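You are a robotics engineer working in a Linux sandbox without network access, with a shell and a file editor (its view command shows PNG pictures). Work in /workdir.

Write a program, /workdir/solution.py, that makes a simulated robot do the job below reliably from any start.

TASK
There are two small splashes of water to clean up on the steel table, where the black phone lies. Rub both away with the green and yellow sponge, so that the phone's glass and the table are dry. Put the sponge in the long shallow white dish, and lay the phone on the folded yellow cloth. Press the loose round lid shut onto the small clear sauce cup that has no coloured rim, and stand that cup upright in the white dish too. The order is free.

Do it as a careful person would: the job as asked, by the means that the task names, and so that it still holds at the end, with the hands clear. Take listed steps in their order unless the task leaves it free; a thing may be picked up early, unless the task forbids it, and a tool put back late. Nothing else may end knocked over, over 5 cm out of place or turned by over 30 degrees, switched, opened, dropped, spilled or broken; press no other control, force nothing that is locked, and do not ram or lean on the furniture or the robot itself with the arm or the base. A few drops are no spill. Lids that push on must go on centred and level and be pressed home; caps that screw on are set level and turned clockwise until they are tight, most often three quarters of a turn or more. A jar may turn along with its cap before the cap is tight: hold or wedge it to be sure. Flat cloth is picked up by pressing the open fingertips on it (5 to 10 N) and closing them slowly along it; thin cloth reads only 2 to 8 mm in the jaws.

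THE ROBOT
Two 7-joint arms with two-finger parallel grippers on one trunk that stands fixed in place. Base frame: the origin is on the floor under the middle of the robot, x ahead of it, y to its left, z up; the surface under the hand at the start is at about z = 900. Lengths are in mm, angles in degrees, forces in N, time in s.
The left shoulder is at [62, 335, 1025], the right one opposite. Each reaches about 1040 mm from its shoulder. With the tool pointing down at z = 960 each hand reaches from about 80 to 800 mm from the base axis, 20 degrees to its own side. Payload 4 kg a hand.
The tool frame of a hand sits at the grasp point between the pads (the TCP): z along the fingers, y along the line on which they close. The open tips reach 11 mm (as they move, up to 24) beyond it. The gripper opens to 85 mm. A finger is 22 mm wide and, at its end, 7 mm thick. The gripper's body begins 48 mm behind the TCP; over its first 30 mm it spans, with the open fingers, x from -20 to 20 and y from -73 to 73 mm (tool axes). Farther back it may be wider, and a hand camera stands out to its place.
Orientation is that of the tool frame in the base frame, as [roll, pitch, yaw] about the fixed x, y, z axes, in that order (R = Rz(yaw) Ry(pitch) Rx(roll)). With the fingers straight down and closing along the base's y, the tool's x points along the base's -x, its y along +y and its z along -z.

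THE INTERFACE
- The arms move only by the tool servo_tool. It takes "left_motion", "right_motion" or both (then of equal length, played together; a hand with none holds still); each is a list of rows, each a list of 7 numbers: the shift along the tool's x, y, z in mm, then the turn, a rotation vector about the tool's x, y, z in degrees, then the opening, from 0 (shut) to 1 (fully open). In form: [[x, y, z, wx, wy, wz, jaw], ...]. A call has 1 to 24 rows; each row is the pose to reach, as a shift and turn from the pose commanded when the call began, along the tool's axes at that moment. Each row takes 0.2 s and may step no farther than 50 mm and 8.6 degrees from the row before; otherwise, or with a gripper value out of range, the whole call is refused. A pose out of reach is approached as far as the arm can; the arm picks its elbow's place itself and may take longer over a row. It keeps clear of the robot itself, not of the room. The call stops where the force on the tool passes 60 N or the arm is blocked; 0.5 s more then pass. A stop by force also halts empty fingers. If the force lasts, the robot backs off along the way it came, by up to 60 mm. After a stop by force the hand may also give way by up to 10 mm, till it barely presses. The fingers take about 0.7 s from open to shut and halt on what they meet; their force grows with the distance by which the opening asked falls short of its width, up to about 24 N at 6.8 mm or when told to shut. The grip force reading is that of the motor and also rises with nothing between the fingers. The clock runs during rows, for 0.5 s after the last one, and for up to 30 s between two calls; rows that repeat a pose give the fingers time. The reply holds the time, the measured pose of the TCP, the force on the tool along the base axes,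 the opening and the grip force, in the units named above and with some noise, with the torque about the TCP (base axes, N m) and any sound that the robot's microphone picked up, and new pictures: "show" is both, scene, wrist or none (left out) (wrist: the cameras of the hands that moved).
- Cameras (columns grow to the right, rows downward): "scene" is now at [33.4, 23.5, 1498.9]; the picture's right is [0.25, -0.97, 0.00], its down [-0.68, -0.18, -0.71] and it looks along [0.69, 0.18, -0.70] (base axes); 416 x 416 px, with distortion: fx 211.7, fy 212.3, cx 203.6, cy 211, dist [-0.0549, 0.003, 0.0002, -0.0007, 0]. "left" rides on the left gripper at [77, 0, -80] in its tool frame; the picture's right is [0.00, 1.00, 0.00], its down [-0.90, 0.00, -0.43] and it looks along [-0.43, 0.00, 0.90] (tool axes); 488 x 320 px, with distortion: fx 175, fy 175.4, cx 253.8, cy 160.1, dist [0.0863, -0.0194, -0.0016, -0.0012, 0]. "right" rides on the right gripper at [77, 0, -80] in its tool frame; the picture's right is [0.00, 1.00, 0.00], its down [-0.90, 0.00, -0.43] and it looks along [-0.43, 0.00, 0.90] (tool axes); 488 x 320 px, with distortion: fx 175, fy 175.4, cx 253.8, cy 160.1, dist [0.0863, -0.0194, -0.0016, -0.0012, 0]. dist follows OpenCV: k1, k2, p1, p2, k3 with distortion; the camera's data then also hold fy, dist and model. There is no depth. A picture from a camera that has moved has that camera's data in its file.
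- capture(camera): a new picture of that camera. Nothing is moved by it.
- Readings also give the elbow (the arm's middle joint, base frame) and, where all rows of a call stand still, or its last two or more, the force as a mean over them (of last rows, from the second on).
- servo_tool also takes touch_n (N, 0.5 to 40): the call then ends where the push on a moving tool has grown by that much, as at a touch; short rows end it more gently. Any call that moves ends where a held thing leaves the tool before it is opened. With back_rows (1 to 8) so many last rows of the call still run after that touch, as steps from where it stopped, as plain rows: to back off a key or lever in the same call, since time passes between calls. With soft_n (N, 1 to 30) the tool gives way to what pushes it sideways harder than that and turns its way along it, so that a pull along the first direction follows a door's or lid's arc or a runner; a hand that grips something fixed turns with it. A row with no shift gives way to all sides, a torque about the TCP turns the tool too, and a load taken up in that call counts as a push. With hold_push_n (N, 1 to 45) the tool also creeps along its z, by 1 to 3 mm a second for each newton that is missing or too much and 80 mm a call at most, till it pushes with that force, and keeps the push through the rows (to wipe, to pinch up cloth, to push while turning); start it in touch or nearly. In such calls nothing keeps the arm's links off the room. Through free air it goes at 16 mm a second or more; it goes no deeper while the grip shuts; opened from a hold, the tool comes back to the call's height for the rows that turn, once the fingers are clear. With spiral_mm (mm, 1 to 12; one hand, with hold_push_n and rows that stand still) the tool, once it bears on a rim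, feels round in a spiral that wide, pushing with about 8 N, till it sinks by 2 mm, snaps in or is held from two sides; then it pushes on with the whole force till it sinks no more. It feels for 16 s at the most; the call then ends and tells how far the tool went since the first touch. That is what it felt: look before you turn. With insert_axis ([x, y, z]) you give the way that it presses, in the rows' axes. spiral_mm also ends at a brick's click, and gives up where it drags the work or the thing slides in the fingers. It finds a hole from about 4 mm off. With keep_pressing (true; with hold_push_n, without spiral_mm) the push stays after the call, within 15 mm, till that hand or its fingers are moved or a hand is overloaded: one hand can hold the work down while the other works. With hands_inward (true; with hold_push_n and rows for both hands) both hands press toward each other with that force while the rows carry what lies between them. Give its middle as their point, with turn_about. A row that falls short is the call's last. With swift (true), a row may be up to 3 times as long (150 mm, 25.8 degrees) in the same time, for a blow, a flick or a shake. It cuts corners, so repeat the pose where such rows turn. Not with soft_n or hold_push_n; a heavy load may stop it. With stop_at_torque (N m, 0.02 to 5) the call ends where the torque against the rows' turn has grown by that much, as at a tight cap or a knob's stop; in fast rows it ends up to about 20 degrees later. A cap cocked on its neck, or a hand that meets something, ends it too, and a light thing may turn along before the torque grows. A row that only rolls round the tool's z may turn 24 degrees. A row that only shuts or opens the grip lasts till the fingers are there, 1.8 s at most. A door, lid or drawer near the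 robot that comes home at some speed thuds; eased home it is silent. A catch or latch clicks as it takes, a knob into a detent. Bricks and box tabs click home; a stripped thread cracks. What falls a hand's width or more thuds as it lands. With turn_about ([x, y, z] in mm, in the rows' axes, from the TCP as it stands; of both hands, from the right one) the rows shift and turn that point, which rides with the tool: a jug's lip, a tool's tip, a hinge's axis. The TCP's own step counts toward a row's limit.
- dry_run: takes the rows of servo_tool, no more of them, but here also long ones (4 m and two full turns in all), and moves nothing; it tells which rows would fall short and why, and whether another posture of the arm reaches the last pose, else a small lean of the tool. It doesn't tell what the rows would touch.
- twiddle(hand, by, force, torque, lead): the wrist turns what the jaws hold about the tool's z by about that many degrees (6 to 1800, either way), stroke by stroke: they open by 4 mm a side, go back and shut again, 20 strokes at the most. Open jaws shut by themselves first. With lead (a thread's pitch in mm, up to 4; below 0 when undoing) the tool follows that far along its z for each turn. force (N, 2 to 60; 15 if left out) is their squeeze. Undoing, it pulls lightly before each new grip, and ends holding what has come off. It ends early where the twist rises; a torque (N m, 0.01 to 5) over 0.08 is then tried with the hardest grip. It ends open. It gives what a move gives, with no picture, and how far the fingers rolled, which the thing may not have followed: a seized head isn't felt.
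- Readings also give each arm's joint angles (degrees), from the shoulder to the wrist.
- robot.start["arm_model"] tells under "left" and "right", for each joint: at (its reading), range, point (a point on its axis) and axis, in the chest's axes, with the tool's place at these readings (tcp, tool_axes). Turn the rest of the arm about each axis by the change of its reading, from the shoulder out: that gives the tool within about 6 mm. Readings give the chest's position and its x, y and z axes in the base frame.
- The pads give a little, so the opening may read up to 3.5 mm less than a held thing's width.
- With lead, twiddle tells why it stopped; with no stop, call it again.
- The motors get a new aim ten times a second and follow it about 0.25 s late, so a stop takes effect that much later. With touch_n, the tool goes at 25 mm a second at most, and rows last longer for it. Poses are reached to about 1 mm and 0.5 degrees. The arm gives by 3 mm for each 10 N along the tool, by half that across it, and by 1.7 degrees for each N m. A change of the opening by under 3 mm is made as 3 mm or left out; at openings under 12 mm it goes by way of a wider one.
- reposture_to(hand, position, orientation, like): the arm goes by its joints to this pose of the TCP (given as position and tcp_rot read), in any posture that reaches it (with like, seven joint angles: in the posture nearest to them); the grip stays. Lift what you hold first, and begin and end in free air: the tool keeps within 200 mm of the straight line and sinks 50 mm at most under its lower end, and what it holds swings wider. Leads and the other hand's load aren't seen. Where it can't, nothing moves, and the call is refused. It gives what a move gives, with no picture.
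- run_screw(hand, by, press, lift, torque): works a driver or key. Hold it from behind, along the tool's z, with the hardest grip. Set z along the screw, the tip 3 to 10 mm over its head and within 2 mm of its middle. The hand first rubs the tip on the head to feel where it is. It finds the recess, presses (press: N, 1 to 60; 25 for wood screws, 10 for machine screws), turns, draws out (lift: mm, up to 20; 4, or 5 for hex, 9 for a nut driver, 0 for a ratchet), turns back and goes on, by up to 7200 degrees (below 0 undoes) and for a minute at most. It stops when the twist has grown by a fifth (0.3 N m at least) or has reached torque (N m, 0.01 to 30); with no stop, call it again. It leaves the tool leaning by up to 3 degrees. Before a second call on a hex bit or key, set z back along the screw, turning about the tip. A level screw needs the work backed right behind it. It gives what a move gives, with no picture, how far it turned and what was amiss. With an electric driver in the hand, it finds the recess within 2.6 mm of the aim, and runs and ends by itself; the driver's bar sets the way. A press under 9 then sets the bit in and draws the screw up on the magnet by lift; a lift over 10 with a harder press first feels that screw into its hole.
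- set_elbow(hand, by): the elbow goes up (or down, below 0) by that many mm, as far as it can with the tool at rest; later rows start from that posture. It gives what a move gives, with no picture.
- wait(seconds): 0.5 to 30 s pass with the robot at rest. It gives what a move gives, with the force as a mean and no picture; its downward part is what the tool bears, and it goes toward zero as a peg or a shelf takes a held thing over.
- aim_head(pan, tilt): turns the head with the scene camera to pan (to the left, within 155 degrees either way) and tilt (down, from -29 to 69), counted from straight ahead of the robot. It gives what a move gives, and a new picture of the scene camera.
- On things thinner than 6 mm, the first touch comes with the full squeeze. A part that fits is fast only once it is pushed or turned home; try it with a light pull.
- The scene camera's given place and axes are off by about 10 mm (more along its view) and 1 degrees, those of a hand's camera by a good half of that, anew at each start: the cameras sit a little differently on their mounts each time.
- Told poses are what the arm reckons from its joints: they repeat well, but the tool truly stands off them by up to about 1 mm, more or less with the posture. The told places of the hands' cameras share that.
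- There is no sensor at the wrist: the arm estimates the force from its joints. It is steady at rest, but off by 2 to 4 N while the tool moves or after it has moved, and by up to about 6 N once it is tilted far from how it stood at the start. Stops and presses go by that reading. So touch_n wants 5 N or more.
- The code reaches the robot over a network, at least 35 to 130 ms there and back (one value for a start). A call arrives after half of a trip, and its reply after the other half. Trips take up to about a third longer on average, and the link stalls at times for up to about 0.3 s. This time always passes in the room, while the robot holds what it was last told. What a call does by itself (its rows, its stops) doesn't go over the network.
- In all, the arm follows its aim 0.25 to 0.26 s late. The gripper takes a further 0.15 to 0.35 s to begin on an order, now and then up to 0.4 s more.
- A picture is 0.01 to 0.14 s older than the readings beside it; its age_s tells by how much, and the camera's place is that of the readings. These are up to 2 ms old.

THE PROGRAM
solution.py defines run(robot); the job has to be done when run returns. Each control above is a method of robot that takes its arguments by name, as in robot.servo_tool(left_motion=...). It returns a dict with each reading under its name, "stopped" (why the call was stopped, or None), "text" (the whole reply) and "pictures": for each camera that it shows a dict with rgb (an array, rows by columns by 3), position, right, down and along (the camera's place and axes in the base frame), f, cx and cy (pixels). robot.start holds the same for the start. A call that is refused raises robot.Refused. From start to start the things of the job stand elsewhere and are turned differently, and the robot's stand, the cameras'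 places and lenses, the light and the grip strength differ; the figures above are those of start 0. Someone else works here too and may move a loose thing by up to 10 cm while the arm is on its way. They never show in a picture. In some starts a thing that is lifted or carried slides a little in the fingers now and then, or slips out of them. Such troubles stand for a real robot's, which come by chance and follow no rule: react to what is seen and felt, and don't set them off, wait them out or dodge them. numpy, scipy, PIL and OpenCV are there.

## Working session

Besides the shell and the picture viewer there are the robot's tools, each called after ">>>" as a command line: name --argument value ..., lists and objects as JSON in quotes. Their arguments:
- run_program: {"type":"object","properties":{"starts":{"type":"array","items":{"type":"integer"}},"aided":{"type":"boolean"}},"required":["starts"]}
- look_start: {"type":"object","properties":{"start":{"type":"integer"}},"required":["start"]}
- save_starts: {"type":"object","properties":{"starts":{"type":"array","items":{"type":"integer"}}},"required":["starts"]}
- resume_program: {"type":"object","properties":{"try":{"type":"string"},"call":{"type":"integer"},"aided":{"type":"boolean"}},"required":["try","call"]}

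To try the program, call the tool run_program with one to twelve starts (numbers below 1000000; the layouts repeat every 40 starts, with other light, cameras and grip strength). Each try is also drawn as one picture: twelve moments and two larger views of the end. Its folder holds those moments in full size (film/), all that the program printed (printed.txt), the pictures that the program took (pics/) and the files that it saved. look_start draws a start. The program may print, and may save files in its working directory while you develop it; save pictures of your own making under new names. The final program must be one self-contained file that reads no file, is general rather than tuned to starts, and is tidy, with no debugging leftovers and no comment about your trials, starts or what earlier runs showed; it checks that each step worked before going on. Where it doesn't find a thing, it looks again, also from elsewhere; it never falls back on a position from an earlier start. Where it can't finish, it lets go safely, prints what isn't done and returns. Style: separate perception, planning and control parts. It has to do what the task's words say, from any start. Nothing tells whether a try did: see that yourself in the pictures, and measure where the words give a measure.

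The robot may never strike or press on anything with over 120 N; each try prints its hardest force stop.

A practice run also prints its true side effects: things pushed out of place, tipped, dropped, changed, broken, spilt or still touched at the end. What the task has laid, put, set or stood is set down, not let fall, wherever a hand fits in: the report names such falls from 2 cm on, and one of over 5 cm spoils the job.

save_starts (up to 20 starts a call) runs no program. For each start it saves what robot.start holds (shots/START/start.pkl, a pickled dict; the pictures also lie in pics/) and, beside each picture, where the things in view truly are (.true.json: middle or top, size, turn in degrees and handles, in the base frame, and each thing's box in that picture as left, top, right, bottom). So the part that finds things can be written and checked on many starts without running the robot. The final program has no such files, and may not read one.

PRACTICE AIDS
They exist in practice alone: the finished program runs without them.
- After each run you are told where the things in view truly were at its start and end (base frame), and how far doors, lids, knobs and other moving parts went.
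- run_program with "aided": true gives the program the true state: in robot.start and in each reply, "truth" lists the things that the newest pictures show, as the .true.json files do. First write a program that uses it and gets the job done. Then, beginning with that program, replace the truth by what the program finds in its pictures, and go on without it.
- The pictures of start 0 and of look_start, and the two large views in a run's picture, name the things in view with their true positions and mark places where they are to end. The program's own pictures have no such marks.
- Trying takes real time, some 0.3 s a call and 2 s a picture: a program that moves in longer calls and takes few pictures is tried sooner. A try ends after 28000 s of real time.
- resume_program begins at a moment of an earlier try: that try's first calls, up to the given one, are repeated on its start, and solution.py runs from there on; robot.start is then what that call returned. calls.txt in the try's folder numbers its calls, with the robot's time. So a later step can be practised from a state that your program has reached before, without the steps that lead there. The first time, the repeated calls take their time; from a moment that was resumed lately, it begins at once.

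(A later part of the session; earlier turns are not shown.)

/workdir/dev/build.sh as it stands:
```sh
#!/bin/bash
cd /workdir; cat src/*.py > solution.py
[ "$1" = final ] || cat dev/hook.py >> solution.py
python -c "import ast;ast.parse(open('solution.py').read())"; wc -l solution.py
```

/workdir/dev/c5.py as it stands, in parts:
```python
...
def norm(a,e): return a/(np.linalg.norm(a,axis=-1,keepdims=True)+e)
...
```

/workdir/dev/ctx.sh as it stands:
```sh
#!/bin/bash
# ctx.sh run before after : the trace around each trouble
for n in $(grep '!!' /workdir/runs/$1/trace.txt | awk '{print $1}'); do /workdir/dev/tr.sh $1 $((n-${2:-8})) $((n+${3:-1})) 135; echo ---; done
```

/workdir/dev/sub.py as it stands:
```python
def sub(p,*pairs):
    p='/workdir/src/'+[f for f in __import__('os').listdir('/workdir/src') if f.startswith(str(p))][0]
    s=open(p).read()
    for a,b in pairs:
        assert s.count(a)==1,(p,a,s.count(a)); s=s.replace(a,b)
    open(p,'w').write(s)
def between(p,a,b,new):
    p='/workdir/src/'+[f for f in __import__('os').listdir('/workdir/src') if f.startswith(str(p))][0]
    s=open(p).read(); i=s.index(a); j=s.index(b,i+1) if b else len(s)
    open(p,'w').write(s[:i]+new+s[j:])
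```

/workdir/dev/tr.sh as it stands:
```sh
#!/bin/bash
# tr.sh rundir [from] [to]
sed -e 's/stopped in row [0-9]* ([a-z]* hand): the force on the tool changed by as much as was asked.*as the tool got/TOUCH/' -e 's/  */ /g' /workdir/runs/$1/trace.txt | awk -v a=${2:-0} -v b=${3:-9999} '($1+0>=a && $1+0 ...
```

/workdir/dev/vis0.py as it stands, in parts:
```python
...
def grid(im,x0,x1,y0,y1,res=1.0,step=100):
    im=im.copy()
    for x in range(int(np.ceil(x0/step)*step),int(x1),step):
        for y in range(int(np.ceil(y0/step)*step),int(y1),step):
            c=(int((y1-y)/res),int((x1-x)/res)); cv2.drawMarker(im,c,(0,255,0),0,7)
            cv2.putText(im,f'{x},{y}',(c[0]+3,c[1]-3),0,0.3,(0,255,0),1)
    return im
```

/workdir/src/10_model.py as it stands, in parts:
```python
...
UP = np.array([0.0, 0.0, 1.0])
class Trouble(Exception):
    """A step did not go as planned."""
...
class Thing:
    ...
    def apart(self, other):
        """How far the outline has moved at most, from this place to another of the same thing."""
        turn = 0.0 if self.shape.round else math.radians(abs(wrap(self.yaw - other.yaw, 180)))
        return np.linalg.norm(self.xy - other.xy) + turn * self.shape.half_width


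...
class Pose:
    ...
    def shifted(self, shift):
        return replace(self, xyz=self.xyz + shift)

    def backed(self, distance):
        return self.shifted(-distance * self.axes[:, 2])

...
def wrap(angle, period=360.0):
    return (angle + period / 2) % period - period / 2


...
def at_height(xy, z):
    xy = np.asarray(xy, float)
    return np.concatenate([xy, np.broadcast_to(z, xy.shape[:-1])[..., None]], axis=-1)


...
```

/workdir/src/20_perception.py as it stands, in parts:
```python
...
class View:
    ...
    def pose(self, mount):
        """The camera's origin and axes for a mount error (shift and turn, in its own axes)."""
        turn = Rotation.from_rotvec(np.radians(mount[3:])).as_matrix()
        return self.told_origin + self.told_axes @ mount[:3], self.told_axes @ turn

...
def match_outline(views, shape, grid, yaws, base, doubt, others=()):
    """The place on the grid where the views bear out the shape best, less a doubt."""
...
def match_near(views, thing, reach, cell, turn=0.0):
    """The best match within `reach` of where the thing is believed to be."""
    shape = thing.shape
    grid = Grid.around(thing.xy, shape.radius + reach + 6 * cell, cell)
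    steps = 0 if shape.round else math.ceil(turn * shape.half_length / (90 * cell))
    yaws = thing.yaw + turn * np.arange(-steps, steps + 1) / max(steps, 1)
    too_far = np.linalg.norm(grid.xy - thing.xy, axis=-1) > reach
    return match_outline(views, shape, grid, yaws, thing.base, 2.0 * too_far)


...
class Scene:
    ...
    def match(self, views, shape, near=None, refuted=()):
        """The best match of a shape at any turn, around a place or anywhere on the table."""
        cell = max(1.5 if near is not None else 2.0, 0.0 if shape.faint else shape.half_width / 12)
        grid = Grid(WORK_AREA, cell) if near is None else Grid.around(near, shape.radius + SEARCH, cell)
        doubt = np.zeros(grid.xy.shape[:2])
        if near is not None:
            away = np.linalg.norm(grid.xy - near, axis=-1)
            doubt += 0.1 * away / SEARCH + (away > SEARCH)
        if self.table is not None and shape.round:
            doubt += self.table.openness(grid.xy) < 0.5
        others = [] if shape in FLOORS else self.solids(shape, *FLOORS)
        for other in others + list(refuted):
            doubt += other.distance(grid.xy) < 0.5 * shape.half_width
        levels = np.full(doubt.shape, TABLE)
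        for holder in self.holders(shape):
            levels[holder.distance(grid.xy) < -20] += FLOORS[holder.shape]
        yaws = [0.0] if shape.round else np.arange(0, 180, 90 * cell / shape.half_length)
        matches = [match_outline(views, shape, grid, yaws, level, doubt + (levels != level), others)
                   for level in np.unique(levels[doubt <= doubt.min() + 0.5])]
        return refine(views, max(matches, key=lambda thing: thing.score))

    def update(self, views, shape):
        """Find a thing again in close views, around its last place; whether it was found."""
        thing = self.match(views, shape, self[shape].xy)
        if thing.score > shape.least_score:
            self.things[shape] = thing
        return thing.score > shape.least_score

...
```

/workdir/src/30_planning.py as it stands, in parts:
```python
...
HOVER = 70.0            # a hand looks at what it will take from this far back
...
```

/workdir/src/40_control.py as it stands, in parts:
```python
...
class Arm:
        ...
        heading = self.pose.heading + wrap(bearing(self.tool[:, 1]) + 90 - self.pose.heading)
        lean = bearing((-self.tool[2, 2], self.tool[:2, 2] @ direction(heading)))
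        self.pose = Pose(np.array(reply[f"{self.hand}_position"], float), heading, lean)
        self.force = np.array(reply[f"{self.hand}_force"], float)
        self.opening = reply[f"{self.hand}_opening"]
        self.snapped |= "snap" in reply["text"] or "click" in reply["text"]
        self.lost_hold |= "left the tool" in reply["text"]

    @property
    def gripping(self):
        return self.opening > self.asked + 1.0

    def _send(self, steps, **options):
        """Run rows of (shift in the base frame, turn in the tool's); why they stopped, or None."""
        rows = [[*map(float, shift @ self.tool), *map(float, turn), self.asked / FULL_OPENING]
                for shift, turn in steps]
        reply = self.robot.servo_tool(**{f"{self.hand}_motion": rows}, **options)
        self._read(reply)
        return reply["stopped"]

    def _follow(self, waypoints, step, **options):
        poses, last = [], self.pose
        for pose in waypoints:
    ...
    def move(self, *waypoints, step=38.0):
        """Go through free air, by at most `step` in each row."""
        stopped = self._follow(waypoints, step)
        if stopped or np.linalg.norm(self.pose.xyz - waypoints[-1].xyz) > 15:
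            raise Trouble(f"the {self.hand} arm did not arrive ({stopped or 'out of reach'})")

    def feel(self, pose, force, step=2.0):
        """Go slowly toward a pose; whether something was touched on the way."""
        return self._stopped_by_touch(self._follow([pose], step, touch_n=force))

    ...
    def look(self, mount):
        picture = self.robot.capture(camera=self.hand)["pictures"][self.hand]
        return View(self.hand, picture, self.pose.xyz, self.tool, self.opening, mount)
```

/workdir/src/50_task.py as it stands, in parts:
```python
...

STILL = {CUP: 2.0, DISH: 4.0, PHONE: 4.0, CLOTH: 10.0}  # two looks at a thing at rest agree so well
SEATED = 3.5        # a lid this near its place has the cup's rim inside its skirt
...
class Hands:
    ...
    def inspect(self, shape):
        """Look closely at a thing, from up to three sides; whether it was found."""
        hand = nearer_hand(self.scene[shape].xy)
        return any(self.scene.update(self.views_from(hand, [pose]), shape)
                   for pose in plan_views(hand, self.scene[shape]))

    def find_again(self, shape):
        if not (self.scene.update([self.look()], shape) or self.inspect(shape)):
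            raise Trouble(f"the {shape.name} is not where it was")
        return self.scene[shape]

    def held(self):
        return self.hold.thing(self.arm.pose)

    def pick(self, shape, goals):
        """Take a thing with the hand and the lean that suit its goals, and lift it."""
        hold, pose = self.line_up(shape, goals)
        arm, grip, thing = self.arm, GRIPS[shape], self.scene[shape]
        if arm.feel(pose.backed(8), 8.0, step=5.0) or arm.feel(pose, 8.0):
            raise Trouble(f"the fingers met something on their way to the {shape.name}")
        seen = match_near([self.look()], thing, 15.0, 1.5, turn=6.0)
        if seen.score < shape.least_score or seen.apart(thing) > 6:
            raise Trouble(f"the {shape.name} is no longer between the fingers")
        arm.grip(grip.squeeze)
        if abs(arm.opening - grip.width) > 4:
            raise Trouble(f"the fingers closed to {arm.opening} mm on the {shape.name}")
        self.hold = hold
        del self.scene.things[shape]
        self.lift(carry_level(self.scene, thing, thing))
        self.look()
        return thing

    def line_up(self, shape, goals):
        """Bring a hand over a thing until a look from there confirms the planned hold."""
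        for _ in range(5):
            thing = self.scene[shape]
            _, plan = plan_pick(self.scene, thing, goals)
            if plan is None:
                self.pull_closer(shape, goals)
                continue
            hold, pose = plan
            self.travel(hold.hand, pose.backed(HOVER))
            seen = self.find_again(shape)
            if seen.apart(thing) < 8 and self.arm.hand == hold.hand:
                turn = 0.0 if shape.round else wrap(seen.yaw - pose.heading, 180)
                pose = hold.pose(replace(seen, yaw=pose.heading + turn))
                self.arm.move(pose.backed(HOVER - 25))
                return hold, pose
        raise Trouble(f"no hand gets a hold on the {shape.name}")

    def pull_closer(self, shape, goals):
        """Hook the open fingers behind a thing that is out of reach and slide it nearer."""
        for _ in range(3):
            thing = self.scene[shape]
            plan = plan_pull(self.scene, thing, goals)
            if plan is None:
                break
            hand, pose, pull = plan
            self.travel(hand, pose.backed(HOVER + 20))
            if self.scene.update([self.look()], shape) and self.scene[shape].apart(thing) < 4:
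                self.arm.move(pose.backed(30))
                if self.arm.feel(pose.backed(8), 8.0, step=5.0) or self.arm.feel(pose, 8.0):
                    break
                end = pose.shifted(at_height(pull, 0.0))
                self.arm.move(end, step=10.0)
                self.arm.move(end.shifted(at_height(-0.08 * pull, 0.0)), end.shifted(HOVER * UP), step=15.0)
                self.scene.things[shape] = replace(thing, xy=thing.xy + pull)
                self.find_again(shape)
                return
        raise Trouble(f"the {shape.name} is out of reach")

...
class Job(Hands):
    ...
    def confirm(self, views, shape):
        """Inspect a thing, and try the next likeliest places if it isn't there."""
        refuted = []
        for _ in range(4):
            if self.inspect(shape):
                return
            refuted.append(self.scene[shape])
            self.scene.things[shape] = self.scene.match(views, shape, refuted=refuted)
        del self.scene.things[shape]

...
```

View /workdir/dev/v.png

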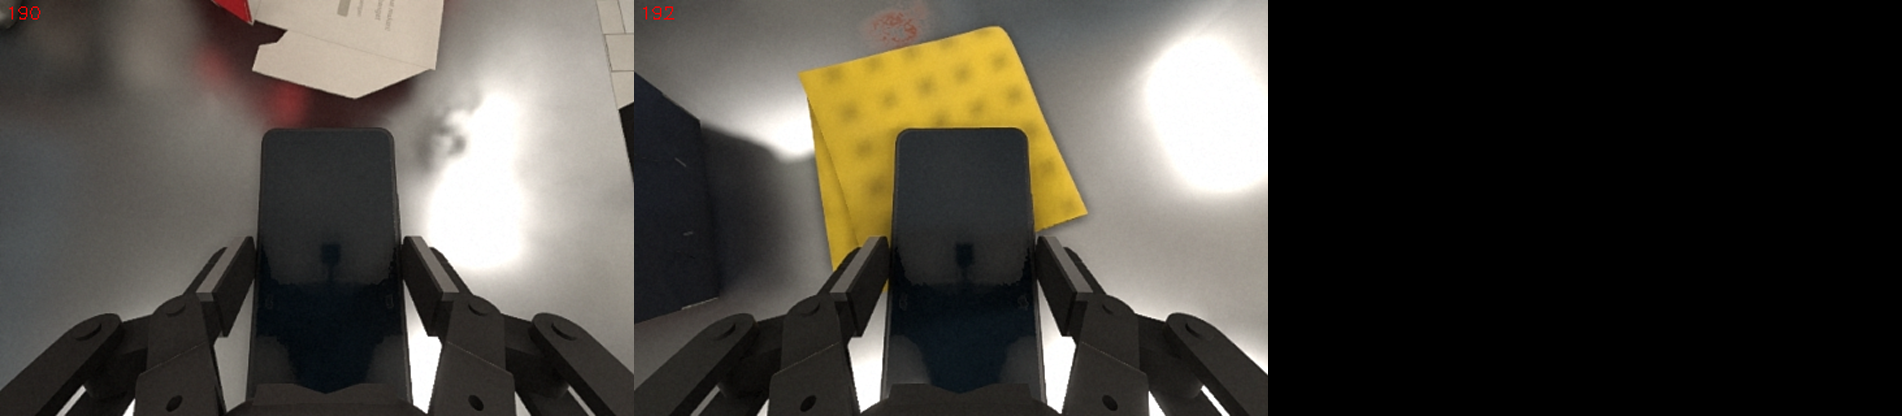

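```bash
cd /workdir && python - <<'EOF'
import sys; sys.path.insert(0,'dev')
from sub import *
sub(10,('''    @property
    def radius(self):''','''    @property
    def period(self):
        """The least turn that leaves the outline as it is."""
        return 90.0 if self.half_length == self.half_width else 180.0

    @property
    def radius(self):'''),
('wrap(self.yaw - other.yaw, 180)','wrap(self.yaw - other.yaw, self.shape.period)'))
sub(20,('''    too_far = np.linalg.norm(grid.xy - thing.xy, axis=-1) > reach
    return match_outline(views, shape, grid, yaws, thing.base, 2.0 * too_far)
''','''    away = np.linalg.norm(grid.xy - thing.xy, axis=-1) / reach
    return match_outline(views, shape, grid, yaws, thing.base, 0.05 * away + 2.0 * (away > 1))
'''),('np.arange(0, 180, 90 * cell','np.arange(0, shape.period, 90 * cell'))
sub(50,('CLOTH: 10.0}','CLOTH: 18.0}'),
('''    def held(self):''','''    def stays(self, shape, tolerance):
        """Look from here; whether a thing shows where it was last seen."""
        before = self.scene[shape]
        return self.scene.update([self.look()], shape) and self.scene[shape].apart(before) < tolerance

    def held(self):'''),
('''        """Bring a hand over a thing until a look from there confirms the planned hold."""
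        for _ in range(5):''','''        """Bring a hand over a thing until two looks from there confirm the planned hold."""
        for _ in range(6):'''),
('''                self.arm.move(pose.backed(HOVER - 25))
                return hold, pose
''','''                self.arm.move(pose.backed(HOVER - 25))
                if self.stays(shape, 4.0):
                    return hold, pose
'''),
('''        for _ in range(3):
            thing = self.scene[shape]
            plan = plan_pull''','''        for _ in range(4):
            thing = self.scene[shape]
            plan = plan_pull'''),
('''            if self.scene.update([self.look()], shape) and self.scene[shape].apart(thing) < 4:
                self.arm.move(pose.backed(30))
                if self.arm.feel(pose.backed(8), 8.0, step=5.0) or self.arm.feel(pose, 8.0):
                    break
                end = pose.shifted(at_height(pull, 0.0))
                self.arm.move(end, step=10.0)
                self.arm.move(end.shifted(at_height(-0.08 * pull, 0.0)), end.shifted(HOVER * UP), step=15.0)
                self.scene.things[shape] = replace(thing, xy=thing.xy + pull)
                self.find_again(shape)
                return
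''','''            if self.stays(shape, 4.0):
                self.arm.move(pose.backed(HOVER - 25))
                self.reach_down(pose, shape)
                end = pose.shifted(at_height(pull, 0.0))
                self.arm.move(end, step=10.0)
                self.arm.move(end.shifted(at_height(-0.08 * pull, 0.0)), end.shifted(HOVER * UP), step=15.0)
                self.scene.things[shape] = replace(thing, xy=thing.xy + pull)
                self.inspect(shape)
                return
'''),
('''        if arm.feel(pose.backed(8), 8.0, step=5.0) or arm.feel(pose, 8.0):
            raise Trouble(f"the fingers met something on their way to the {shape.name}")
''','''        self.reach_down(pose, shape)
'''),
('''    def pull_closer(''','''    def reach_down(self, pose, shape):
        if self.arm.feel(pose.backed(8), 8.0, step=5.0) or self.arm.feel(pose, 8.0):
            raise Trouble(f"the fingers met something on their way to the {shape.name}")

    def pull_closer('''))
EOF
dev/build.sh
```

```text
1617 solution.py
```

>>> run_program --starts '[6,7,10,12,14,15,16,17]' --aided true

```text
start 6: the program ran to its end; ended at 351 s after 198 calls; force stops 0; side effects: none; picture: runs/020_start6/film.png
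truly, at the start (base frame, mm): sponge middle [581.0, -14.0, 916.0]; ladle rest top [547.0, 382.0, 904.0], turned -79.0 degrees; sauce cup middle [698.0, -61.0, 920.0], turned 75.0 degrees; ladle rest middle [547.0, 382.0, 912.0], turned -79.0 degrees; mobile phone middle [800.0, -194.0, 904.0], turned -64.0 degrees; folded cleaning cloth middle [780.0, 155.0, 910.0], turned -90.0 degrees; lid side flap middle [640.0, -332.0, 933.0], turned to 15.7 degrees (shut 104.0, open 0.0)
truly, at the end (base frame, mm): sponge middle [587.0, 389.0, 920.0]; ladle rest top [547.0, 382.0, 904.0], turned -79.0 degrees; sauce cup middle [481.0, 368.0, 924.0], turned 85.0 degrees; ladle rest middle [547.0, 382.0, 912.0], turned -79.0 degrees; mobile phone middle [788.0, 152.0, 925.0], turned -61.0 degrees; folded cleaning cloth middle [780.0, 155.0, 910.0], turned -90.0 degrees; lid side flap middle [515.0, -527.0, 965.0], turned to 99.4 degrees (shut 104.0, open 0.0); sauce cup lid middle [481.0, 368.0, 942.0], turned -62.0 degrees; box lid middle [529.0, -618.0, 961.0], turned to 98.4 degrees (shut 98.0, open 0.0); fried-chicken box middle [558.0, -606.0, 959.0], turned -67.0 degrees; box lid middle [615.0, -444.0, 916.0], turned to 7.8 degrees (shut 98.0, open 0.0); lid side flap middle [600.0, -559.0, 908.0], turned to 1.3 degrees (shut 104.0, open 0.0); box lid middle [638.0, -492.0, 916.0], turned to 9.8 degrees (shut 98.0, open 0.0); fried-chicken box middle [699.0, -465.0, 987.0], turned 80.0 degrees; lid side flap middle [640.0, -332.0, 933.0], turned to 15.7 degrees (shut 104.0, open 0.0); fried-chicken box middle [704.0, -550.0, 982.0], turned 54.0 degrees
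truly, parts that move: lid side flap turns from 104 (shut) to 0 (open) degrees: 15.7 at the start, 1.3 to 15.7 on the way, 15.7 at the end; box lid turns from 98 (shut) to 0 (open) degrees: 98.4 at the start, 98.4 to 98.4 on the way, 98.4 at the end; box lid turns from 98 (shut) to 0 (open) degrees: 7.8 at the start, 7.8 to 7.8 on the way, 7.8 at the end; lid side flap turns from 104 (shut) to 0 (open) degrees: 15.7 at the start, 15.7 to 15.7 on the way, 15.7 at the end; lid side flap turns from 104 (shut) to 0 (open) degrees: 1.3 at the start, 1.3 to 1.3 on the way, 1.3 at the end; box lid turns from 98 (shut) to 0 (open) degrees: 9.8 at the start, 9.8 to 9.8 on the way, 9.8 at the end; corner tab turns from 89 (shut) to 0 (open) degrees: 0 at the start, 0 to 0 on the way, 0 at the end; corner tab turns from 88 (shut) to 0 (open) degrees: 0 at the start, 0 to 0 on the way, 0 at the end

start 7: the program ran to its end; ended at 339 s after 201 calls; force stops 0; side effects: none; picture: runs/020_start7/film.png
truly, at the start (base frame, mm): sponge middle [457.0, -35.0, 916.0]; ladle rest top [488.0, 246.0, 904.0], turned 154.0 degrees; sauce cup middle [627.0, -41.0, 920.0], turned 100.0 degrees; ladle rest middle [488.0, 246.0, 912.0], turned 154.0 degrees; mobile phone middle [750.0, -194.0, 904.0], turned -64.0 degrees; folded cleaning cloth middle [730.0, 155.0, 910.0], turned -90.0 degrees; lid side flap middle [590.0, -332.0, 933.0], turned to 15.7 degrees (shut 104.0, open 0.0); rice meal box middle [735.0, 395.0, 929.0], turned -88.0 degrees; lid side flap middle [823.0, 275.0, 1016.0], turned to -0.0 degrees (shut 101.0, open 0.0)
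truly, at the end (base frame, mm): sponge middle [469.0, 206.0, 920.0]; ladle rest top [488.0, 246.0, 904.0], turned 154.0 degrees; sauce cup middle [513.0, 299.0, 924.0], turned 119.0 degrees; ladle rest middle [488.0, 246.0, 912.0], turned 154.0 degrees; mobile phone middle [725.0, 160.0, 925.0], turned -58.0 degrees; folded cleaning cloth middle [730.0, 155.0, 910.0], turned -90.0 degrees; box lid middle [479.0, -618.0, 961.0], turned to 98.4 degrees (shut 98.0, open 0.0); fried-chicken box middle [508.0, -606.0, 959.0], turned -67.0 degrees; sauce cup lid middle [513.0, 299.0, 942.0], turned -70.0 degrees; box lid middle [566.0, -444.0, 916.0], turned to 7.8 degrees (shut 98.0, open 0.0); lid side flap middle [550.0, -559.0, 908.0], turned to 1.3 degrees (shut 104.0, open 0.0); box lid middle [589.0, -491.0, 916.0], turned to 9.8 degrees (shut 98.0, open 0.0); fried-chicken box middle [649.0, -465.0, 987.0], turned 80.0 degrees; fried-chicken box middle [654.0, -550.0, 982.0], turned 54.0 degrees; lid side flap middle [590.0, -332.0, 933.0], turned to 15.7 degrees (shut 104.0, open 0.0)
truly, parts that move: lid side flap turns from 104 (shut) to 0 (open) degrees: 15.7 at the start, 15.7 to 15.7 on the way, 15.7 at the end; lid side flap turns from 101 (shut) to 0 (open) degrees: -0 at the start, -0 to -0 on the way, -0 at the end; lid side flap turns from 104 (shut) to 0 (open) degrees: 15.7 at the start, 15.7 to 15.7 on the way, 15.7 at the end; corner tab turns from 89 (shut) to 0 (open) degrees: 0 at the start, 0 to 0 on the way, 0 at the end; box lid turns from 98 (shut) to 0 (open) degrees: 98.4 at the start, 98.4 to 98.4 on the way, 98.4 at the end; box lid turns from 98 (shut) to 0 (open) degrees: 7.8 at the start, 7.8 to 7.8 on the way, 7.8 at the end; box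 lid turns from 98 (shut) to 0 (open) degrees: 9.8 at the start, 9.8 to 9.8 on the way, 9.8 at the end; lid side flap turns from 104 (shut) to 0 (open) degrees: 1.3 at the start, 1.3 to 1.3 on the way, 1.3 at the end

start 10: the program ran to its end; ended at 341 s after 196 calls; force stops 0; side effects: none; picture: runs/020_start10/film.png
truly, at the start (base frame, mm): sponge middle [594.0, -25.0, 916.0]; ladle rest top [559.0, 283.0, 904.0], turned -178.0 degrees; sauce cup middle [718.0, -32.0, 920.0], turned -10.0 degrees; ladle rest middle [559.0, 283.0, 912.0], turned -178.0 degrees; mobile phone middle [800.0, -194.0, 904.0], turned -64.0 degrees; folded cleaning cloth middle [780.0, 155.0, 910.0], turned -90.0 degrees; lid side flap middle [640.0, -332.0, 933.0], turned to 15.7 degrees (shut 104.0, open 0.0); box lid middle [615.0, -444.0, 916.0], turned to 7.8 degrees (shut 98.0, open 0.0); fried-chicken box middle [699.0, -465.0, 987.0], turned 80.0 degrees; box lid middle [638.0, -492.0, 916.0], turned to 9.8 degrees (shut 98.0, open 0.0)
truly, at the end (base frame, mm): sponge middle [562.0, 225.0, 920.0]; ladle rest top [559.0, 283.0, 904.0], turned -178.0 degrees; sauce cup middle [558.0, 342.0, 924.0], turned 23.0 degrees; ladle rest middle [559.0, 283.0, 912.0], turned -178.0 degrees; mobile phone middle [779.0, 147.0, 925.0], turned -59.0 degrees; folded cleaning cloth middle [780.0, 155.0, 910.0], turned -90.0 degrees; lid side flap middle [515.0, -527.0, 965.0], turned to 99.4 degrees (shut 104.0, open 0.0); box lid middle [529.0, -618.0, 961.0], turned to 98.4 degrees (shut 98.0, open 0.0); fried-chicken box middle [558.0, -606.0, 959.0], turned -67.0 degrees; sauce cup lid middle [558.0, 342.0, 942.0], turned -42.0 degrees;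 box lid middle [615.0, -444.0, 916.0], turned to 7.8 degrees (shut 98.0, open 0.0); lid side flap middle [600.0, -559.0, 908.0], turned to 1.3 degrees (shut 104.0, open 0.0); box lid middle [638.0, -492.0, 916.0], turned to 9.8 degrees (shut 98.0, open 0.0); fried-chicken box middle [699.0, -465.0, 987.0], turned 80.0 degrees; lid side flap middle [640.0, -332.0, 933.0], turned to 15.7 degrees (shut 104.0, open 0.0); fried-chicken box middle [704.0, -550.0, 982.0], turned 54.0 degrees
truly, parts that move: lid side flap turns from 104 (shut) to 0 (open) degrees: 15.7 at the start, 15.7 to 15.7 on the way, 15.7 at the end; box lid turns from 98 (shut) to 0 (open) degrees: 7.8 at the start, 7.8 to 7.8 on the way, 7.8 at the end; box lid turns from 98 (shut) to 0 (open) degrees: 9.8 at the start, 9.8 to 9.8 on the way, 9.8 at the end; box lid turns from 98 (shut) to 0 (open) degrees: 98.4 at the start, 98.4 to 98.4 on the way, 98.4 at the end; lid side flap turns from 104 (shut) to 0 (open) degrees: 15.7 at the start, 15.7 to 15.7 on the way, 15.7 at the end; lid side flap turns from 104 (shut) to 0 (open) degrees: 1.3 at the start, 1.3 to 1.3 on the way, 1.3 at the end; lid side flap turns from 104 (shut) to 0 (open) degrees: 3.6 at the start, 3.6 to 3.6 on the way, 3.6 at the end; corner tab turns from 89 (shut) to 0 (open) degrees: 0 at the start, 0 to 0 on the way, 0 at the end

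start 12: the program ran to its end; ended at 321 s after 192 calls; force stops 0; side effects: none; picture: runs/020_start12/film.png
truly, at the start (base frame, mm): sponge middle [532.0, -48.0, 916.0]; ladle rest top [471.0, 205.0, 904.0], turned -157.0 degrees; sauce cup middle [687.0, -100.0, 920.0], turned -174.0 degrees; ladle rest middle [471.0, 205.0, 912.0], turned -157.0 degrees; mobile phone middle [750.0, -244.0, 904.0], turned -64.0 degrees; folded cleaning cloth middle [743.0, 98.0, 910.0], turned -76.0 degrees; lid side flap middle [590.0, -382.0, 933.0], turned to 15.7 degrees (shut 104.0, open 0.0)
truly, at the end (base frame, mm): sponge middle [489.0, 151.0, 920.0]; ladle rest top [471.0, 205.0, 904.0], turned -157.0 degrees; sauce cup middle [449.0, 258.0, 924.0], turned -164.0 degrees; ladle rest middle [471.0, 205.0, 912.0], turned -157.0 degrees; mobile phone middle [742.0, 105.0, 925.0], turned -61.0 degrees; folded cleaning cloth middle [743.0, 98.0, 910.0], turned -76.0 degrees; box lid middle [479.0, -668.0, 961.0], turned to 98.4 degrees (shut 98.0, open 0.0); fried-chicken box middle [508.0, -656.0, 959.0], turned -67.0 degrees; sauce cup lid middle [449.0, 258.0, 942.0], turned -67.0 degrees; box lid middle [565.0, -494.0, 916.0], turned to 7.8 degrees (shut 98.0, open 0.0); lid side flap middle [590.0, -382.0, 933.0], turned to 15.7 degrees (shut 104.0, open 0.0); lid side flap middle [550.0, -609.0, 908.0], turned to 1.3 degrees (shut 104.0, open 0.0); box lid middle [588.0, -542.0, 916.0], turned to 9.8 degrees (shut 98.0, open 0.0); fried-chicken box middle [649.0, -515.0, 987.0], turned 80.0 degrees; fried-chicken box middle [654.0, -600.0, 982.0], turned 54.0 degrees; corner tab middle [668.0, 519.0, 901.0], turned to 0.0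 degrees (shut 88.0, open 0.0)
truly, parts that move: lid side flap turns from 104 (shut) to 0 (open) degrees: 15.7 at the start, 15.7 to 15.7 on the way, 15.7 at the end; corner tab turns from 88 (shut) to 0 (open) degrees: 0 at the start, 0 to 0 on the way, 0 at the end; box lid turns from 98 (shut) to 0 (open) degrees: 98.4 at the start, 98.4 to 98.4 on the way, 98.4 at the end; lid side flap turns from 104 (shut) to 0 (open) degrees: 15.7 at the start, 15.7 to 15.7 on the way, 15.7 at the end; box lid turns from 98 (shut) to 0 (open) degrees: 7.8 at the start, 7.8 to 7.8 on the way, 7.8 at the end; box lid turns from 98 (shut) to 0 (open) degrees: 9.8 at the start, 9.8 to 9.8 on the way, 9.8 at the end; lid side flap turns from 104 (shut) to 0 (open) degrees: 1.3 at the start, 1.3 to 1.3 on the way, 1.3 at the end; corner tab turns from 89 (shut) to 0 (open) degrees: 0 at the start, 0 to 0 on the way, 0 at the end

start 14: the program ran to its end; ended at 347 s after 205 calls; force stops 0; side effects: none; picture: runs/020_start14/film.png
truly, at the start (base frame, mm): sponge middle [436.0, 16.0, 916.0]; ladle rest top [471.0, 240.0, 904.0], turned 2.0 degrees; sauce cup middle [689.0, 37.0, 920.0], turned -98.0 degrees; ladle rest middle [471.0, 240.0, 912.0], turned 2.0 degrees; mobile phone middle [750.0, -144.0, 904.0], turned -64.0 degrees; folded cleaning cloth middle [715.0, 208.0, 910.0], turned -168.0 degrees; lid side flap middle [590.0, -282.0, 933.0], turned to 15.7 degrees (shut 104.0, open 0.0); box lid middle [565.0, -394.0, 916.0], turned to 7.8 degrees (shut 98.0, open 0.0); fried-chicken box middle [649.0, -415.0, 987.0], turned 80.0 degrees; box lid middle [588.0, -442.0, 916.0], turned to 9.8 degrees (shut 98.0, open 0.0); lid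 side flap middle [550.0, -509.0, 908.0], turned to 1.3 degrees (shut 104.0, open 0.0); sauce cup lid middle [780.0, 30.0, 905.0], turned -90.0 degrees; box lid middle [710.0, -437.0, 935.0], turned to 1.5 degrees (shut 98.0, open 0.0); fried-chicken box middle [654.0, -500.0, 982.0], turned 54.0 degrees; fried-chicken box middle [508.0, -556.0, 959.0], turned -67.0 degrees; lid side flap middle [795.0, -363.0, 964.0], turned to 1.9 degrees (shut 104.0, open 0.0)
truly, at the end (base frame, mm): sponge middle [469.0, 182.0, 920.0]; ladle rest top [471.0, 240.0, 904.0], turned 2.0 degrees; sauce cup middle [472.0, 301.0, 924.0], turned -65.0 degrees; ladle rest middle [471.0, 240.0, 912.0], turned 2.0 degrees; mobile phone middle [714.0, 206.0, 925.0], turned -50.0 degrees; folded cleaning cloth middle [715.0, 208.0, 910.0], turned -168.0 degrees; box lid middle [479.0, -568.0, 961.0], turned to 98.4 degrees (shut 98.0, open 0.0); fried-chicken box middle [508.0, -556.0, 959.0], turned -67.0 degrees; sauce cup lid middle [472.0, 301.0, 942.0], turned -74.0 degrees; lid side flap middle [550.0, -509.0, 908.0], turned to 1.3 degrees (shut 104.0, open 0.0); box lid middle [565.0, -394.0, 916.0], turned to 7.8 degrees (shut 98.0, open 0.0); box lid middle [588.0, -442.0, 916.0], turned to 9.8 degrees (shut 98.0, open 0.0); fried-chicken box middle [654.0, -500.0, 982.0], turned 54.0 degrees; fried-chicken box middle [649.0, -415.0, 987.0], turned 80.0 degrees; lid side flap middle [590.0, -282.0, 933.0], turned to 15.7 degrees (shut 104.0, open 0.0)
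truly, parts that move: lid side flap turns from 104 (shut) to 0 (open) degrees: 15.7 at the start, 15.7 to 15.7 on the way, 15.7 at the end; box lid turns from 98 (shut) to 0 (open) degrees: 7.8 at the start, 7.8 to 7.8 on the way, 7.8 at the end; box lid turns from 98 (shut) to 0 (open) degrees: 9.8 at the start, 9.8 to 9.8 on the way, 9.8 at the end; lid side flap turns from 104 (shut) to 0 (open) degrees: 1.3 at the start, 1.3 to 1.3 on the way, 1.3 at the end; box lid turns from 98 (shut) to 0 (open) degrees: 1.5 at the start, 1.5 to 1.5 on the way, 1.5 at the end; lid side flap turns from 104 (shut) to 0 (open) degrees: 1.9 at the start, 1.9 to 1.9 on the way, 1.9 at the end; box lid turns from 98 (shut) to 0 (open) degrees: 98.4 at the start, 98.4 to 98.4 on the way, 98.4 at the end; lid side flap turns from 104 (shut) to 0 (open) degrees: 3.6 at the start, 3.6 to 3.6 on the way, 3.6 at the end

start 15: the program ran to its end; ended at 476 s after 263 calls; force stops 0; side effects: none; picture: runs/020_start15/film.png
truly, at the start (base frame, mm): sponge middle [465.0, -50.0, 916.0]; ladle rest top [500.0, 194.0, 904.0], turned 1.0 degrees; sauce cup middle [674.0, -116.0, 920.0], turned 29.0 degrees; ladle rest middle [500.0, 194.0, 912.0], turned 1.0 degrees; mobile phone middle [750.0, -244.0, 904.0], turned -64.0 degrees; folded cleaning cloth middle [730.0, 105.0, 910.0], turned -90.0 degrees; lid side flap middle [590.0, -382.0, 933.0], turned to 15.7 degrees (shut 104.0, open 0.0); box lid middle [566.0, -494.0, 916.0], turned to 7.8 degrees (shut 98.0, open 0.0); fried-chicken box middle [649.0, -515.0, 987.0], turned 80.0 degrees; sauce cup lid middle [780.0, -70.0, 905.0], turned -90.0 degrees
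truly, at the end (base frame, mm): sponge middle [497.0, 135.0, 920.0]; ladle rest top [500.0, 194.0, 904.0], turned 1.0 degrees; sauce cup middle [499.0, 253.0, 924.0], turned 46.0 degrees; ladle rest middle [500.0, 194.0, 912.0], turned 1.0 degrees; mobile phone middle [726.0, 110.0, 925.0], turned -59.0 degrees; folded cleaning cloth middle [730.0, 105.0, 910.0], turned -90.0 degrees; box lid middle [479.0, -668.0, 961.0], turned to 98.4 degrees (shut 98.0, open 0.0); fried-chicken box middle [508.0, -656.0, 959.0], turned -67.0 degrees; box lid middle [566.0, -494.0, 916.0], turned to 7.8 degrees (shut 98.0, open 0.0); lid side flap middle [590.0, -382.0, 933.0], turned to 15.7 degrees (shut 104.0, open 0.0); lid side flap middle [550.0, -609.0, 908.0], turned to 1.3 degrees (shut 104.0, open 0.0); sauce cup lid middle [499.0, 253.0, 942.0], turned -72.0 degrees; box lid middle [589.0, -541.0, 916.0], turned to 9.8 degrees (shut 98.0, open 0.0); fried-chicken box middle [649.0, -515.0, 987.0], turned 80.0 degrees; fried-chicken box middle [654.0, -600.0, 982.0], turned 54.0 degrees; corner tab middle [668.0, 519.0, 901.0], turned to 0.0 degrees (shut 88.0, open 0.0)
truly, parts that move: lid side flap turns from 104 (shut) to 0 (open) degrees: 15.7 at the start, 15.7 to 15.7 on the way, 15.7 at the end; box lid turns from 98 (shut) to 0 (open) degrees: 7.8 at the start, 1.5 to 7.8 on the way, 1.5 at the end; corner tab turns from 88 (shut) to 0 (open) degrees: 0 at the start, 0 to 0 on the way, 0 at the end; corner tab turns from 89 (shut) to 0 (open) degrees: 0 at the start, 0 to 0 on the way, 0 at the end; lid side flap turns from 104 (shut) to 0 (open) degrees: 15.7 at the start, 15.7 to 15.7 on the way, 15.7 at the end; box lid turns from 98 (shut) to 0 (open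) degrees: 7.8 at the start, 7.8 to 7.8 on the way, 7.8 at the end; box lid turns from 98 (shut) to 0 (open) degrees: 98.4 at the start, 98.4 to 98.4 on the way, 98.4 at the end; box lid turns from 98 (shut) to 0 (open) degrees: 9.8 at the start, 9.8 to 9.8 on the way, 9.8 at the end
Trouble: the shut cup is no longer between the fingers.
Trouble: the shut cup is no longer between the fingers.

start 16: the program ran to its end; ended at 334 s after 194 calls; force stops 0; side effects: none; picture: runs/020_start16/film.png
truly, at the start (base frame, mm): sponge middle [469.0, 60.0, 916.0]; ladle rest top [419.0, 285.0, 904.0], turned 5.0 degrees; sauce cup middle [549.0, -64.0, 920.0], turned 103.0 degrees; ladle rest middle [419.0, 285.0, 912.0], turned 5.0 degrees; mobile phone middle [700.0, -244.0, 904.0], turned -64.0 degrees; folded cleaning cloth middle [680.0, 105.0, 910.0], turned -90.0 degrees; lid side flap middle [540.0, -382.0, 933.0], turned to 15.7 degrees (shut 104.0, open 0.0)
truly, at the end (base frame, mm): sponge middle [419.0, 227.0, 920.0]; ladle rest top [419.0, 285.0, 904.0], turned 5.0 degrees; sauce cup middle [415.0, 342.0, 924.0], turned 153.0 degrees; ladle rest middle [419.0, 285.0, 912.0], turned 5.0 degrees; mobile phone middle [675.0, 99.0, 925.0], turned -59.0 degrees; folded cleaning cloth middle [680.0, 105.0, 910.0], turned -90.0 degrees; sauce cup lid middle [415.0, 342.0, 942.0], turned -25.0 degrees; box lid middle [429.0, -668.0, 961.0], turned to 98.4 degrees (shut 98.0, open 0.0); fried-chicken box middle [458.0, -656.0, 959.0], turned -67.0 degrees; box lid middle [515.0, -494.0, 916.0], turned to 7.8 degrees (shut 98.0, open 0.0); fried-chicken box middle [599.0, -515.0, 987.0], turned 80.0 degrees; lid side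 flap middle [540.0, -382.0, 933.0], turned to 15.7 degrees (shut 104.0, open 0.0); box lid middle [538.0, -542.0, 916.0], turned to 9.8 degrees (shut 98.0, open 0.0); lid side flap middle [500.0, -609.0, 908.0], turned to 1.3 degrees (shut 104.0, open 0.0); lid side flap middle [475.0, -639.0, 903.0], turned to 3.6 degrees (shut 104.0, open 0.0); fried-chicken box middle [604.0, -600.0, 982.0], turned 54.0 degrees
truly, parts that move: lid side flap turns from 104 (shut) to 0 (open) degrees: 15.7 at the start, 15.7 to 15.7 on the way, 15.7 at the end; corner tab turns from 89 (shut) to 0 (open) degrees: 0 at the start, 0 to 0 on the way, 0 at the end; corner tab turns from 88 (shut) to 0 (open) degrees: 0 at the start, 0 to 0 on the way, 0 at the end; front wall panel turns from 83 (shut) to 0 (open) degrees: 0 at the start, 0 to 0 on the way, 0 at the end; front wall panel turns from 82 (shut) to 0 (open) degrees: 0 at the start, 0 to 0 on the way, 0 at the end; lid side flap turns from 104 (shut) to 0 (open) degrees: 15.7 at the start, 15.7 to 15.7 on the way, 15.7 at the end; box lid turns from 98 (shut) to 0 (open) degrees: 7.8 at the start, 7.8 to 7.8 on the way, 7.8 at the end; box lid turns from 98 (shut) to 0 (open) degrees: 9.8 at the start, 9.8 to 9.8 on the way, 9.8 at the end

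start 17: the program ran to its end; ended at 628 s after 349 calls; force stops 0; side effects: none; picture: runs/020_start17/film.png
truly, at the start (base frame, mm): sponge middle [384.0, 33.0, 916.0]; ladle rest top [420.0, 320.0, 904.0], turned -1.0 degrees; sauce cup middle [636.0, -22.0, 920.0], turned -105.0 degrees; ladle rest middle [420.0, 320.0, 912.0], turned -1.0 degrees; mobile phone middle [700.0, -144.0, 904.0], turned -64.0 degrees; folded cleaning cloth middle [680.0, 205.0, 910.0], turned -90.0 degrees; lid side flap middle [540.0, -282.0, 933.0], turned to 15.7 degrees (shut 104.0, open 0.0); box lid middle [515.0, -394.0, 916.0], turned to 7.8 degrees (shut 98.0, open 0.0); fried-chicken box middle [599.0, -415.0, 987.0], turned 80.0 degrees; box lid middle [538.0, -442.0, 916.0], turned to 9.8 degrees (shut 98.0, open 0.0); lid side flap middle [774.0, 325.0, 1016.0], turned to -0.0 degrees (shut 101.0, open 0.0); lid side flap middle [745.0, -363.0, 964.0], turned to 1.9 degrees (shut 104.0, open 0.0); fried-chicken box middle [604.0, -500.0, 982.0], turned 54.0 degrees; lid side flap middle [500.0, -509.0, 908.0], turned to 1.3 degrees (shut 104.0, open 0.0); rice meal box middle [685.0, 445.0, 929.0], turned -88.0 degrees; sauce cup lid middle [730.0, 30.0, 905.0], turned -90.0 degrees
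truly, at the end (base frame, mm): sponge middle [415.0, 261.0, 920.0]; ladle rest top [420.0, 320.0, 904.0], turned -1.0 degrees; sauce cup middle [423.0, 378.0, 924.0], turned -61.0 degrees; ladle rest middle [420.0, 320.0, 912.0], turned -1.0 degrees; mobile phone middle [680.0, 207.0, 925.0], turned -46.0 degrees; folded cleaning cloth middle [680.0, 205.0, 910.0], turned -90.0 degrees; box lid middle [429.0, -568.0, 961.0], turned to 98.4 degrees (shut 98.0, open 0.0); fried-chicken box middle [458.0, -556.0, 959.0], turned -67.0 degrees; sauce cup lid middle [423.0, 378.0, 942.0], turned -47.0 degrees; lid side flap middle [475.0, -539.0, 903.0], turned to 3.6 degrees (shut 104.0, open 0.0); lid side flap middle [500.0, -509.0, 908.0], turned to 1.3 degrees (shut 104.0, open 0.0); box lid middle [515.0, -394.0, 916.0], turned to 7.8 degrees (shut 98.0, open 0.0); fried-chicken box middle [604.0, -500.0, 982.0], turned 54.0 degrees; fried-chicken box middle [599.0, -415.0, 987.0], turned 80.0 degrees; box lid middle [538.0, -442.0, 916.0], turned to 9.8 degrees (shut 98.0, open 0.0); lid side flap middle [540.0, -282.0, 933.0], turned to 15.7 degrees (shut 104.0, open 0.0)
truly, parts that move: lid side flap turns from 104 (shut) to 0 (open) degrees: 15.7 at the start, 15.7 to 15.7 on the way, 15.7 at the end; box lid turns from 98 (shut) to 0 (open) degrees: 7.8 at the start, 7.8 to 7.8 on the way, 7.8 at the end; box lid turns from 98 (shut) to 0 (open) degrees: 9.8 at the start, 9.8 to 9.8 on the way, 9.8 at the end; lid side flap turns from 101 (shut) to 0 (open) degrees: -0 at the start, -0 to -0 on the way, -0 at the end; lid side flap turns from 104 (shut) to 0 (open) degrees: 1.9 at the start, 1.9 to 1.9 on the way, 1.9 at the end; lid side flap turns from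 104 (shut) to 0 (open) degrees: 1.3 at the start, 1.3 to 1.3 on the way, 1.3 at the end; box lid turns from 98 (shut) to 0 (open) degrees: 98.4 at the start, 98.4 to 98.4 on the way, 98.4 at the end; lid side flap turns from 104 (shut) to 0 (open) degrees: 3.6 at the start, 3.6 to 3.6 on the way, 3.6 at the end
Trouble: the shut cup is no longer between the fingers.
```

```bash
cd /workdir; dev/ctx.sh 020_start15 6 0 | head -12; dev/ctx.sh 020_start17 6 0; dev/tr.sh 020_start17 0 999 100 | grep -v 'match\|see_hold\| \. [lr] \|truth' | awk '{printf "%s %s %s %s; ", $1,$3,$4,$5}'; echo;  grep -h wetness runs/020_*/trace.txt | awk '{printf "%s %s; ", $5,$6}'
```

```text
 67 120.8 match -> shut cup [ 675. -117.9] yaw 0 base 900.0 s=0.77 err [ 1. -0.9] z 938.0 tilt 0
 69 122.5 match -> shut cup [ 674.9 -117.8] yaw 0 base 900.0 s=0.67 err [ 0.9 -0.8] z 938.0 tilt 0
 69 122.5 line_up -> left lean 26.0 heading -30 stretch 656
 70 124.9 . l [ 672.4 -116.8 943.5] F [0.2 0.3 0.5] w 85.2 
 71 126.2 . l [ 675.8 -117.7 937.3] F [-1. -0.7 0.3] w 85.2 
 72 126.2 !! Trouble('the shut cup is no longer between the fingers')
 72 126.2 take_stock
 72 126.2 let_go
---
100 193.1 match -> shut cup [ 675.3 -117.9] yaw 0 base 900.0 s=0.77 err [ 1.3 -0.9] z 938.0 tilt 0
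102 194.2 match -> shut cup [ 675.2 -118.1] yaw -0 base 900.0 s=0.67 err [ 1.2 -1.1] z 938.0 tilt 0
102 194.2 line_up -> left lean 26.0 heading -30 stretch 656
 66 132.9 match -> shut cup [635.2 -21.6] yaw -0 base 900.0 s=0.79 err [-0.8 -0.6] z 938.0 tilt 0
 68 133.8 match -> shut cup [635.3 -21.7] yaw 0 base 900.0 s=0.77 err [-0.7 -0.7] z 938.0 tilt 0
 68 133.8 line_up -> left lean 26.0 heading -30 stretch 573
 69 136.2 . l [633.1 -19.3 943.4] F [2.2 0.6 2.3] w 85.2 
 70 137.5 . l [635.2 -21.7 936.4] F [ 2.6 -1.4 1.2] w 85.2 
 71 137.5 !! Trouble('the shut cup is no longer between the fingers')
 71 137.5 take_stock
 71 137.5 let_go
---
4 take_stock  ; 4 let_go  ; 25 first_survey -> {'left':; 25 inspect lid ; 28 inspect cup ; 31 confirm_splash  ; 31 find_splash -> splash; 37 find_splash -> splash; 37 shut_cup  ; 37 pick lid ; 41 line_up -> right; 47 fit_lid  ; 47 bring cup ; 52 has_moved -> False; 55 lower -> 1.6; 63 stow_cup  ; 63 pick shut cup; 68 line_up -> left; 71 !! Trouble('the shut; 71 take_stock  ; 71 let_go  ; 93 inspect shut cup; 95 stow_cup  ; 95 pick shut cup; 100 line_up -> left; 106 bring dish ; 110 has_moved -> False; 111 set_down shut cup; 113 lower -> -0.4; 116 wipe_up  ; 116 pick sponge ; 121 line_up -> right; 127 rub_phone  ; 127 bring phone ; 131 has_moved -> False; 132 rub sponge [; 134 lower -> 2.5; 139 bring phone ; 143 has_moved -> False; 144 rub sponge [; 146 lower -> 3.6; 151 rub_table  ; 152 rub sponge [; 154 lower -> 1.9; 160 rub sponge [; 162 lower -> 2.4; 168 rub sponge [; 170 lower -> 1.8; 175 bring dish ; 182 has_moved -> False; 183 set_down sponge [416.7; 185 lower -> 1.9; 188 stow_phone  ; 188 check_dry splash ; 194 wetness -> splash; 194 check_dry phone ; 200 wetness -> phone; 200 wipe_up  ; 200 pick sponge ; 204 line_up -> right; 210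 rub_table  ; 212 rub sponge [; 214 lower -> 4.1; 220 rub sponge [; 222 lower -> 3.1; 228 rub sponge [; 230 lower -> 3.0; 235 bring dish ; 242 has_moved -> False; 243 set_down sponge [416.6; 245 lower -> 2.8; 248 stow_phone  ; 248 check_dry splash ; 254 wetness -> splash; 254 check_dry phone ; 260 wetness -> phone; 260 wipe_up  ; 260 pick sponge ; 265 line_up -> left; 271 rub_table  ; 272 rub sponge [; 274 lower -> 3.9; 280 rub sponge [; 282 lower -> 3.4; 288 rub sponge [; 290 lower -> 5.7; 295 bring dish ; 300 has_moved -> False; 301 set_down sponge [418.7; 303 lower -> 4.4; 306 stow_phone  ; 306 check_dry splash ; 313 wetness -> splash; 313 check_dry phone ; 319 wetness -> phone; 319 pick phone ; 323 line_up -> right; 329 bring cloth ; 333 has_moved -> False; 334 set_down phone [676.2; 336 lower -> 7.7; 339 check  ; 342 inspect dish ; 349 end, cpu 57; 
splash 0.34; phone 0.00; splash 0.68; phone 0.29; splash 0.22; phone 0.08; splash 0.27; phone 0.00; splash 0.46; phone 0.03; splash 1.05; phone 0.22; splash 1.17; phone 0.42; splash 0.94; phone 0.26; splash 0.33; phone 0.23; splash 0.80; phone 0.14; 
```

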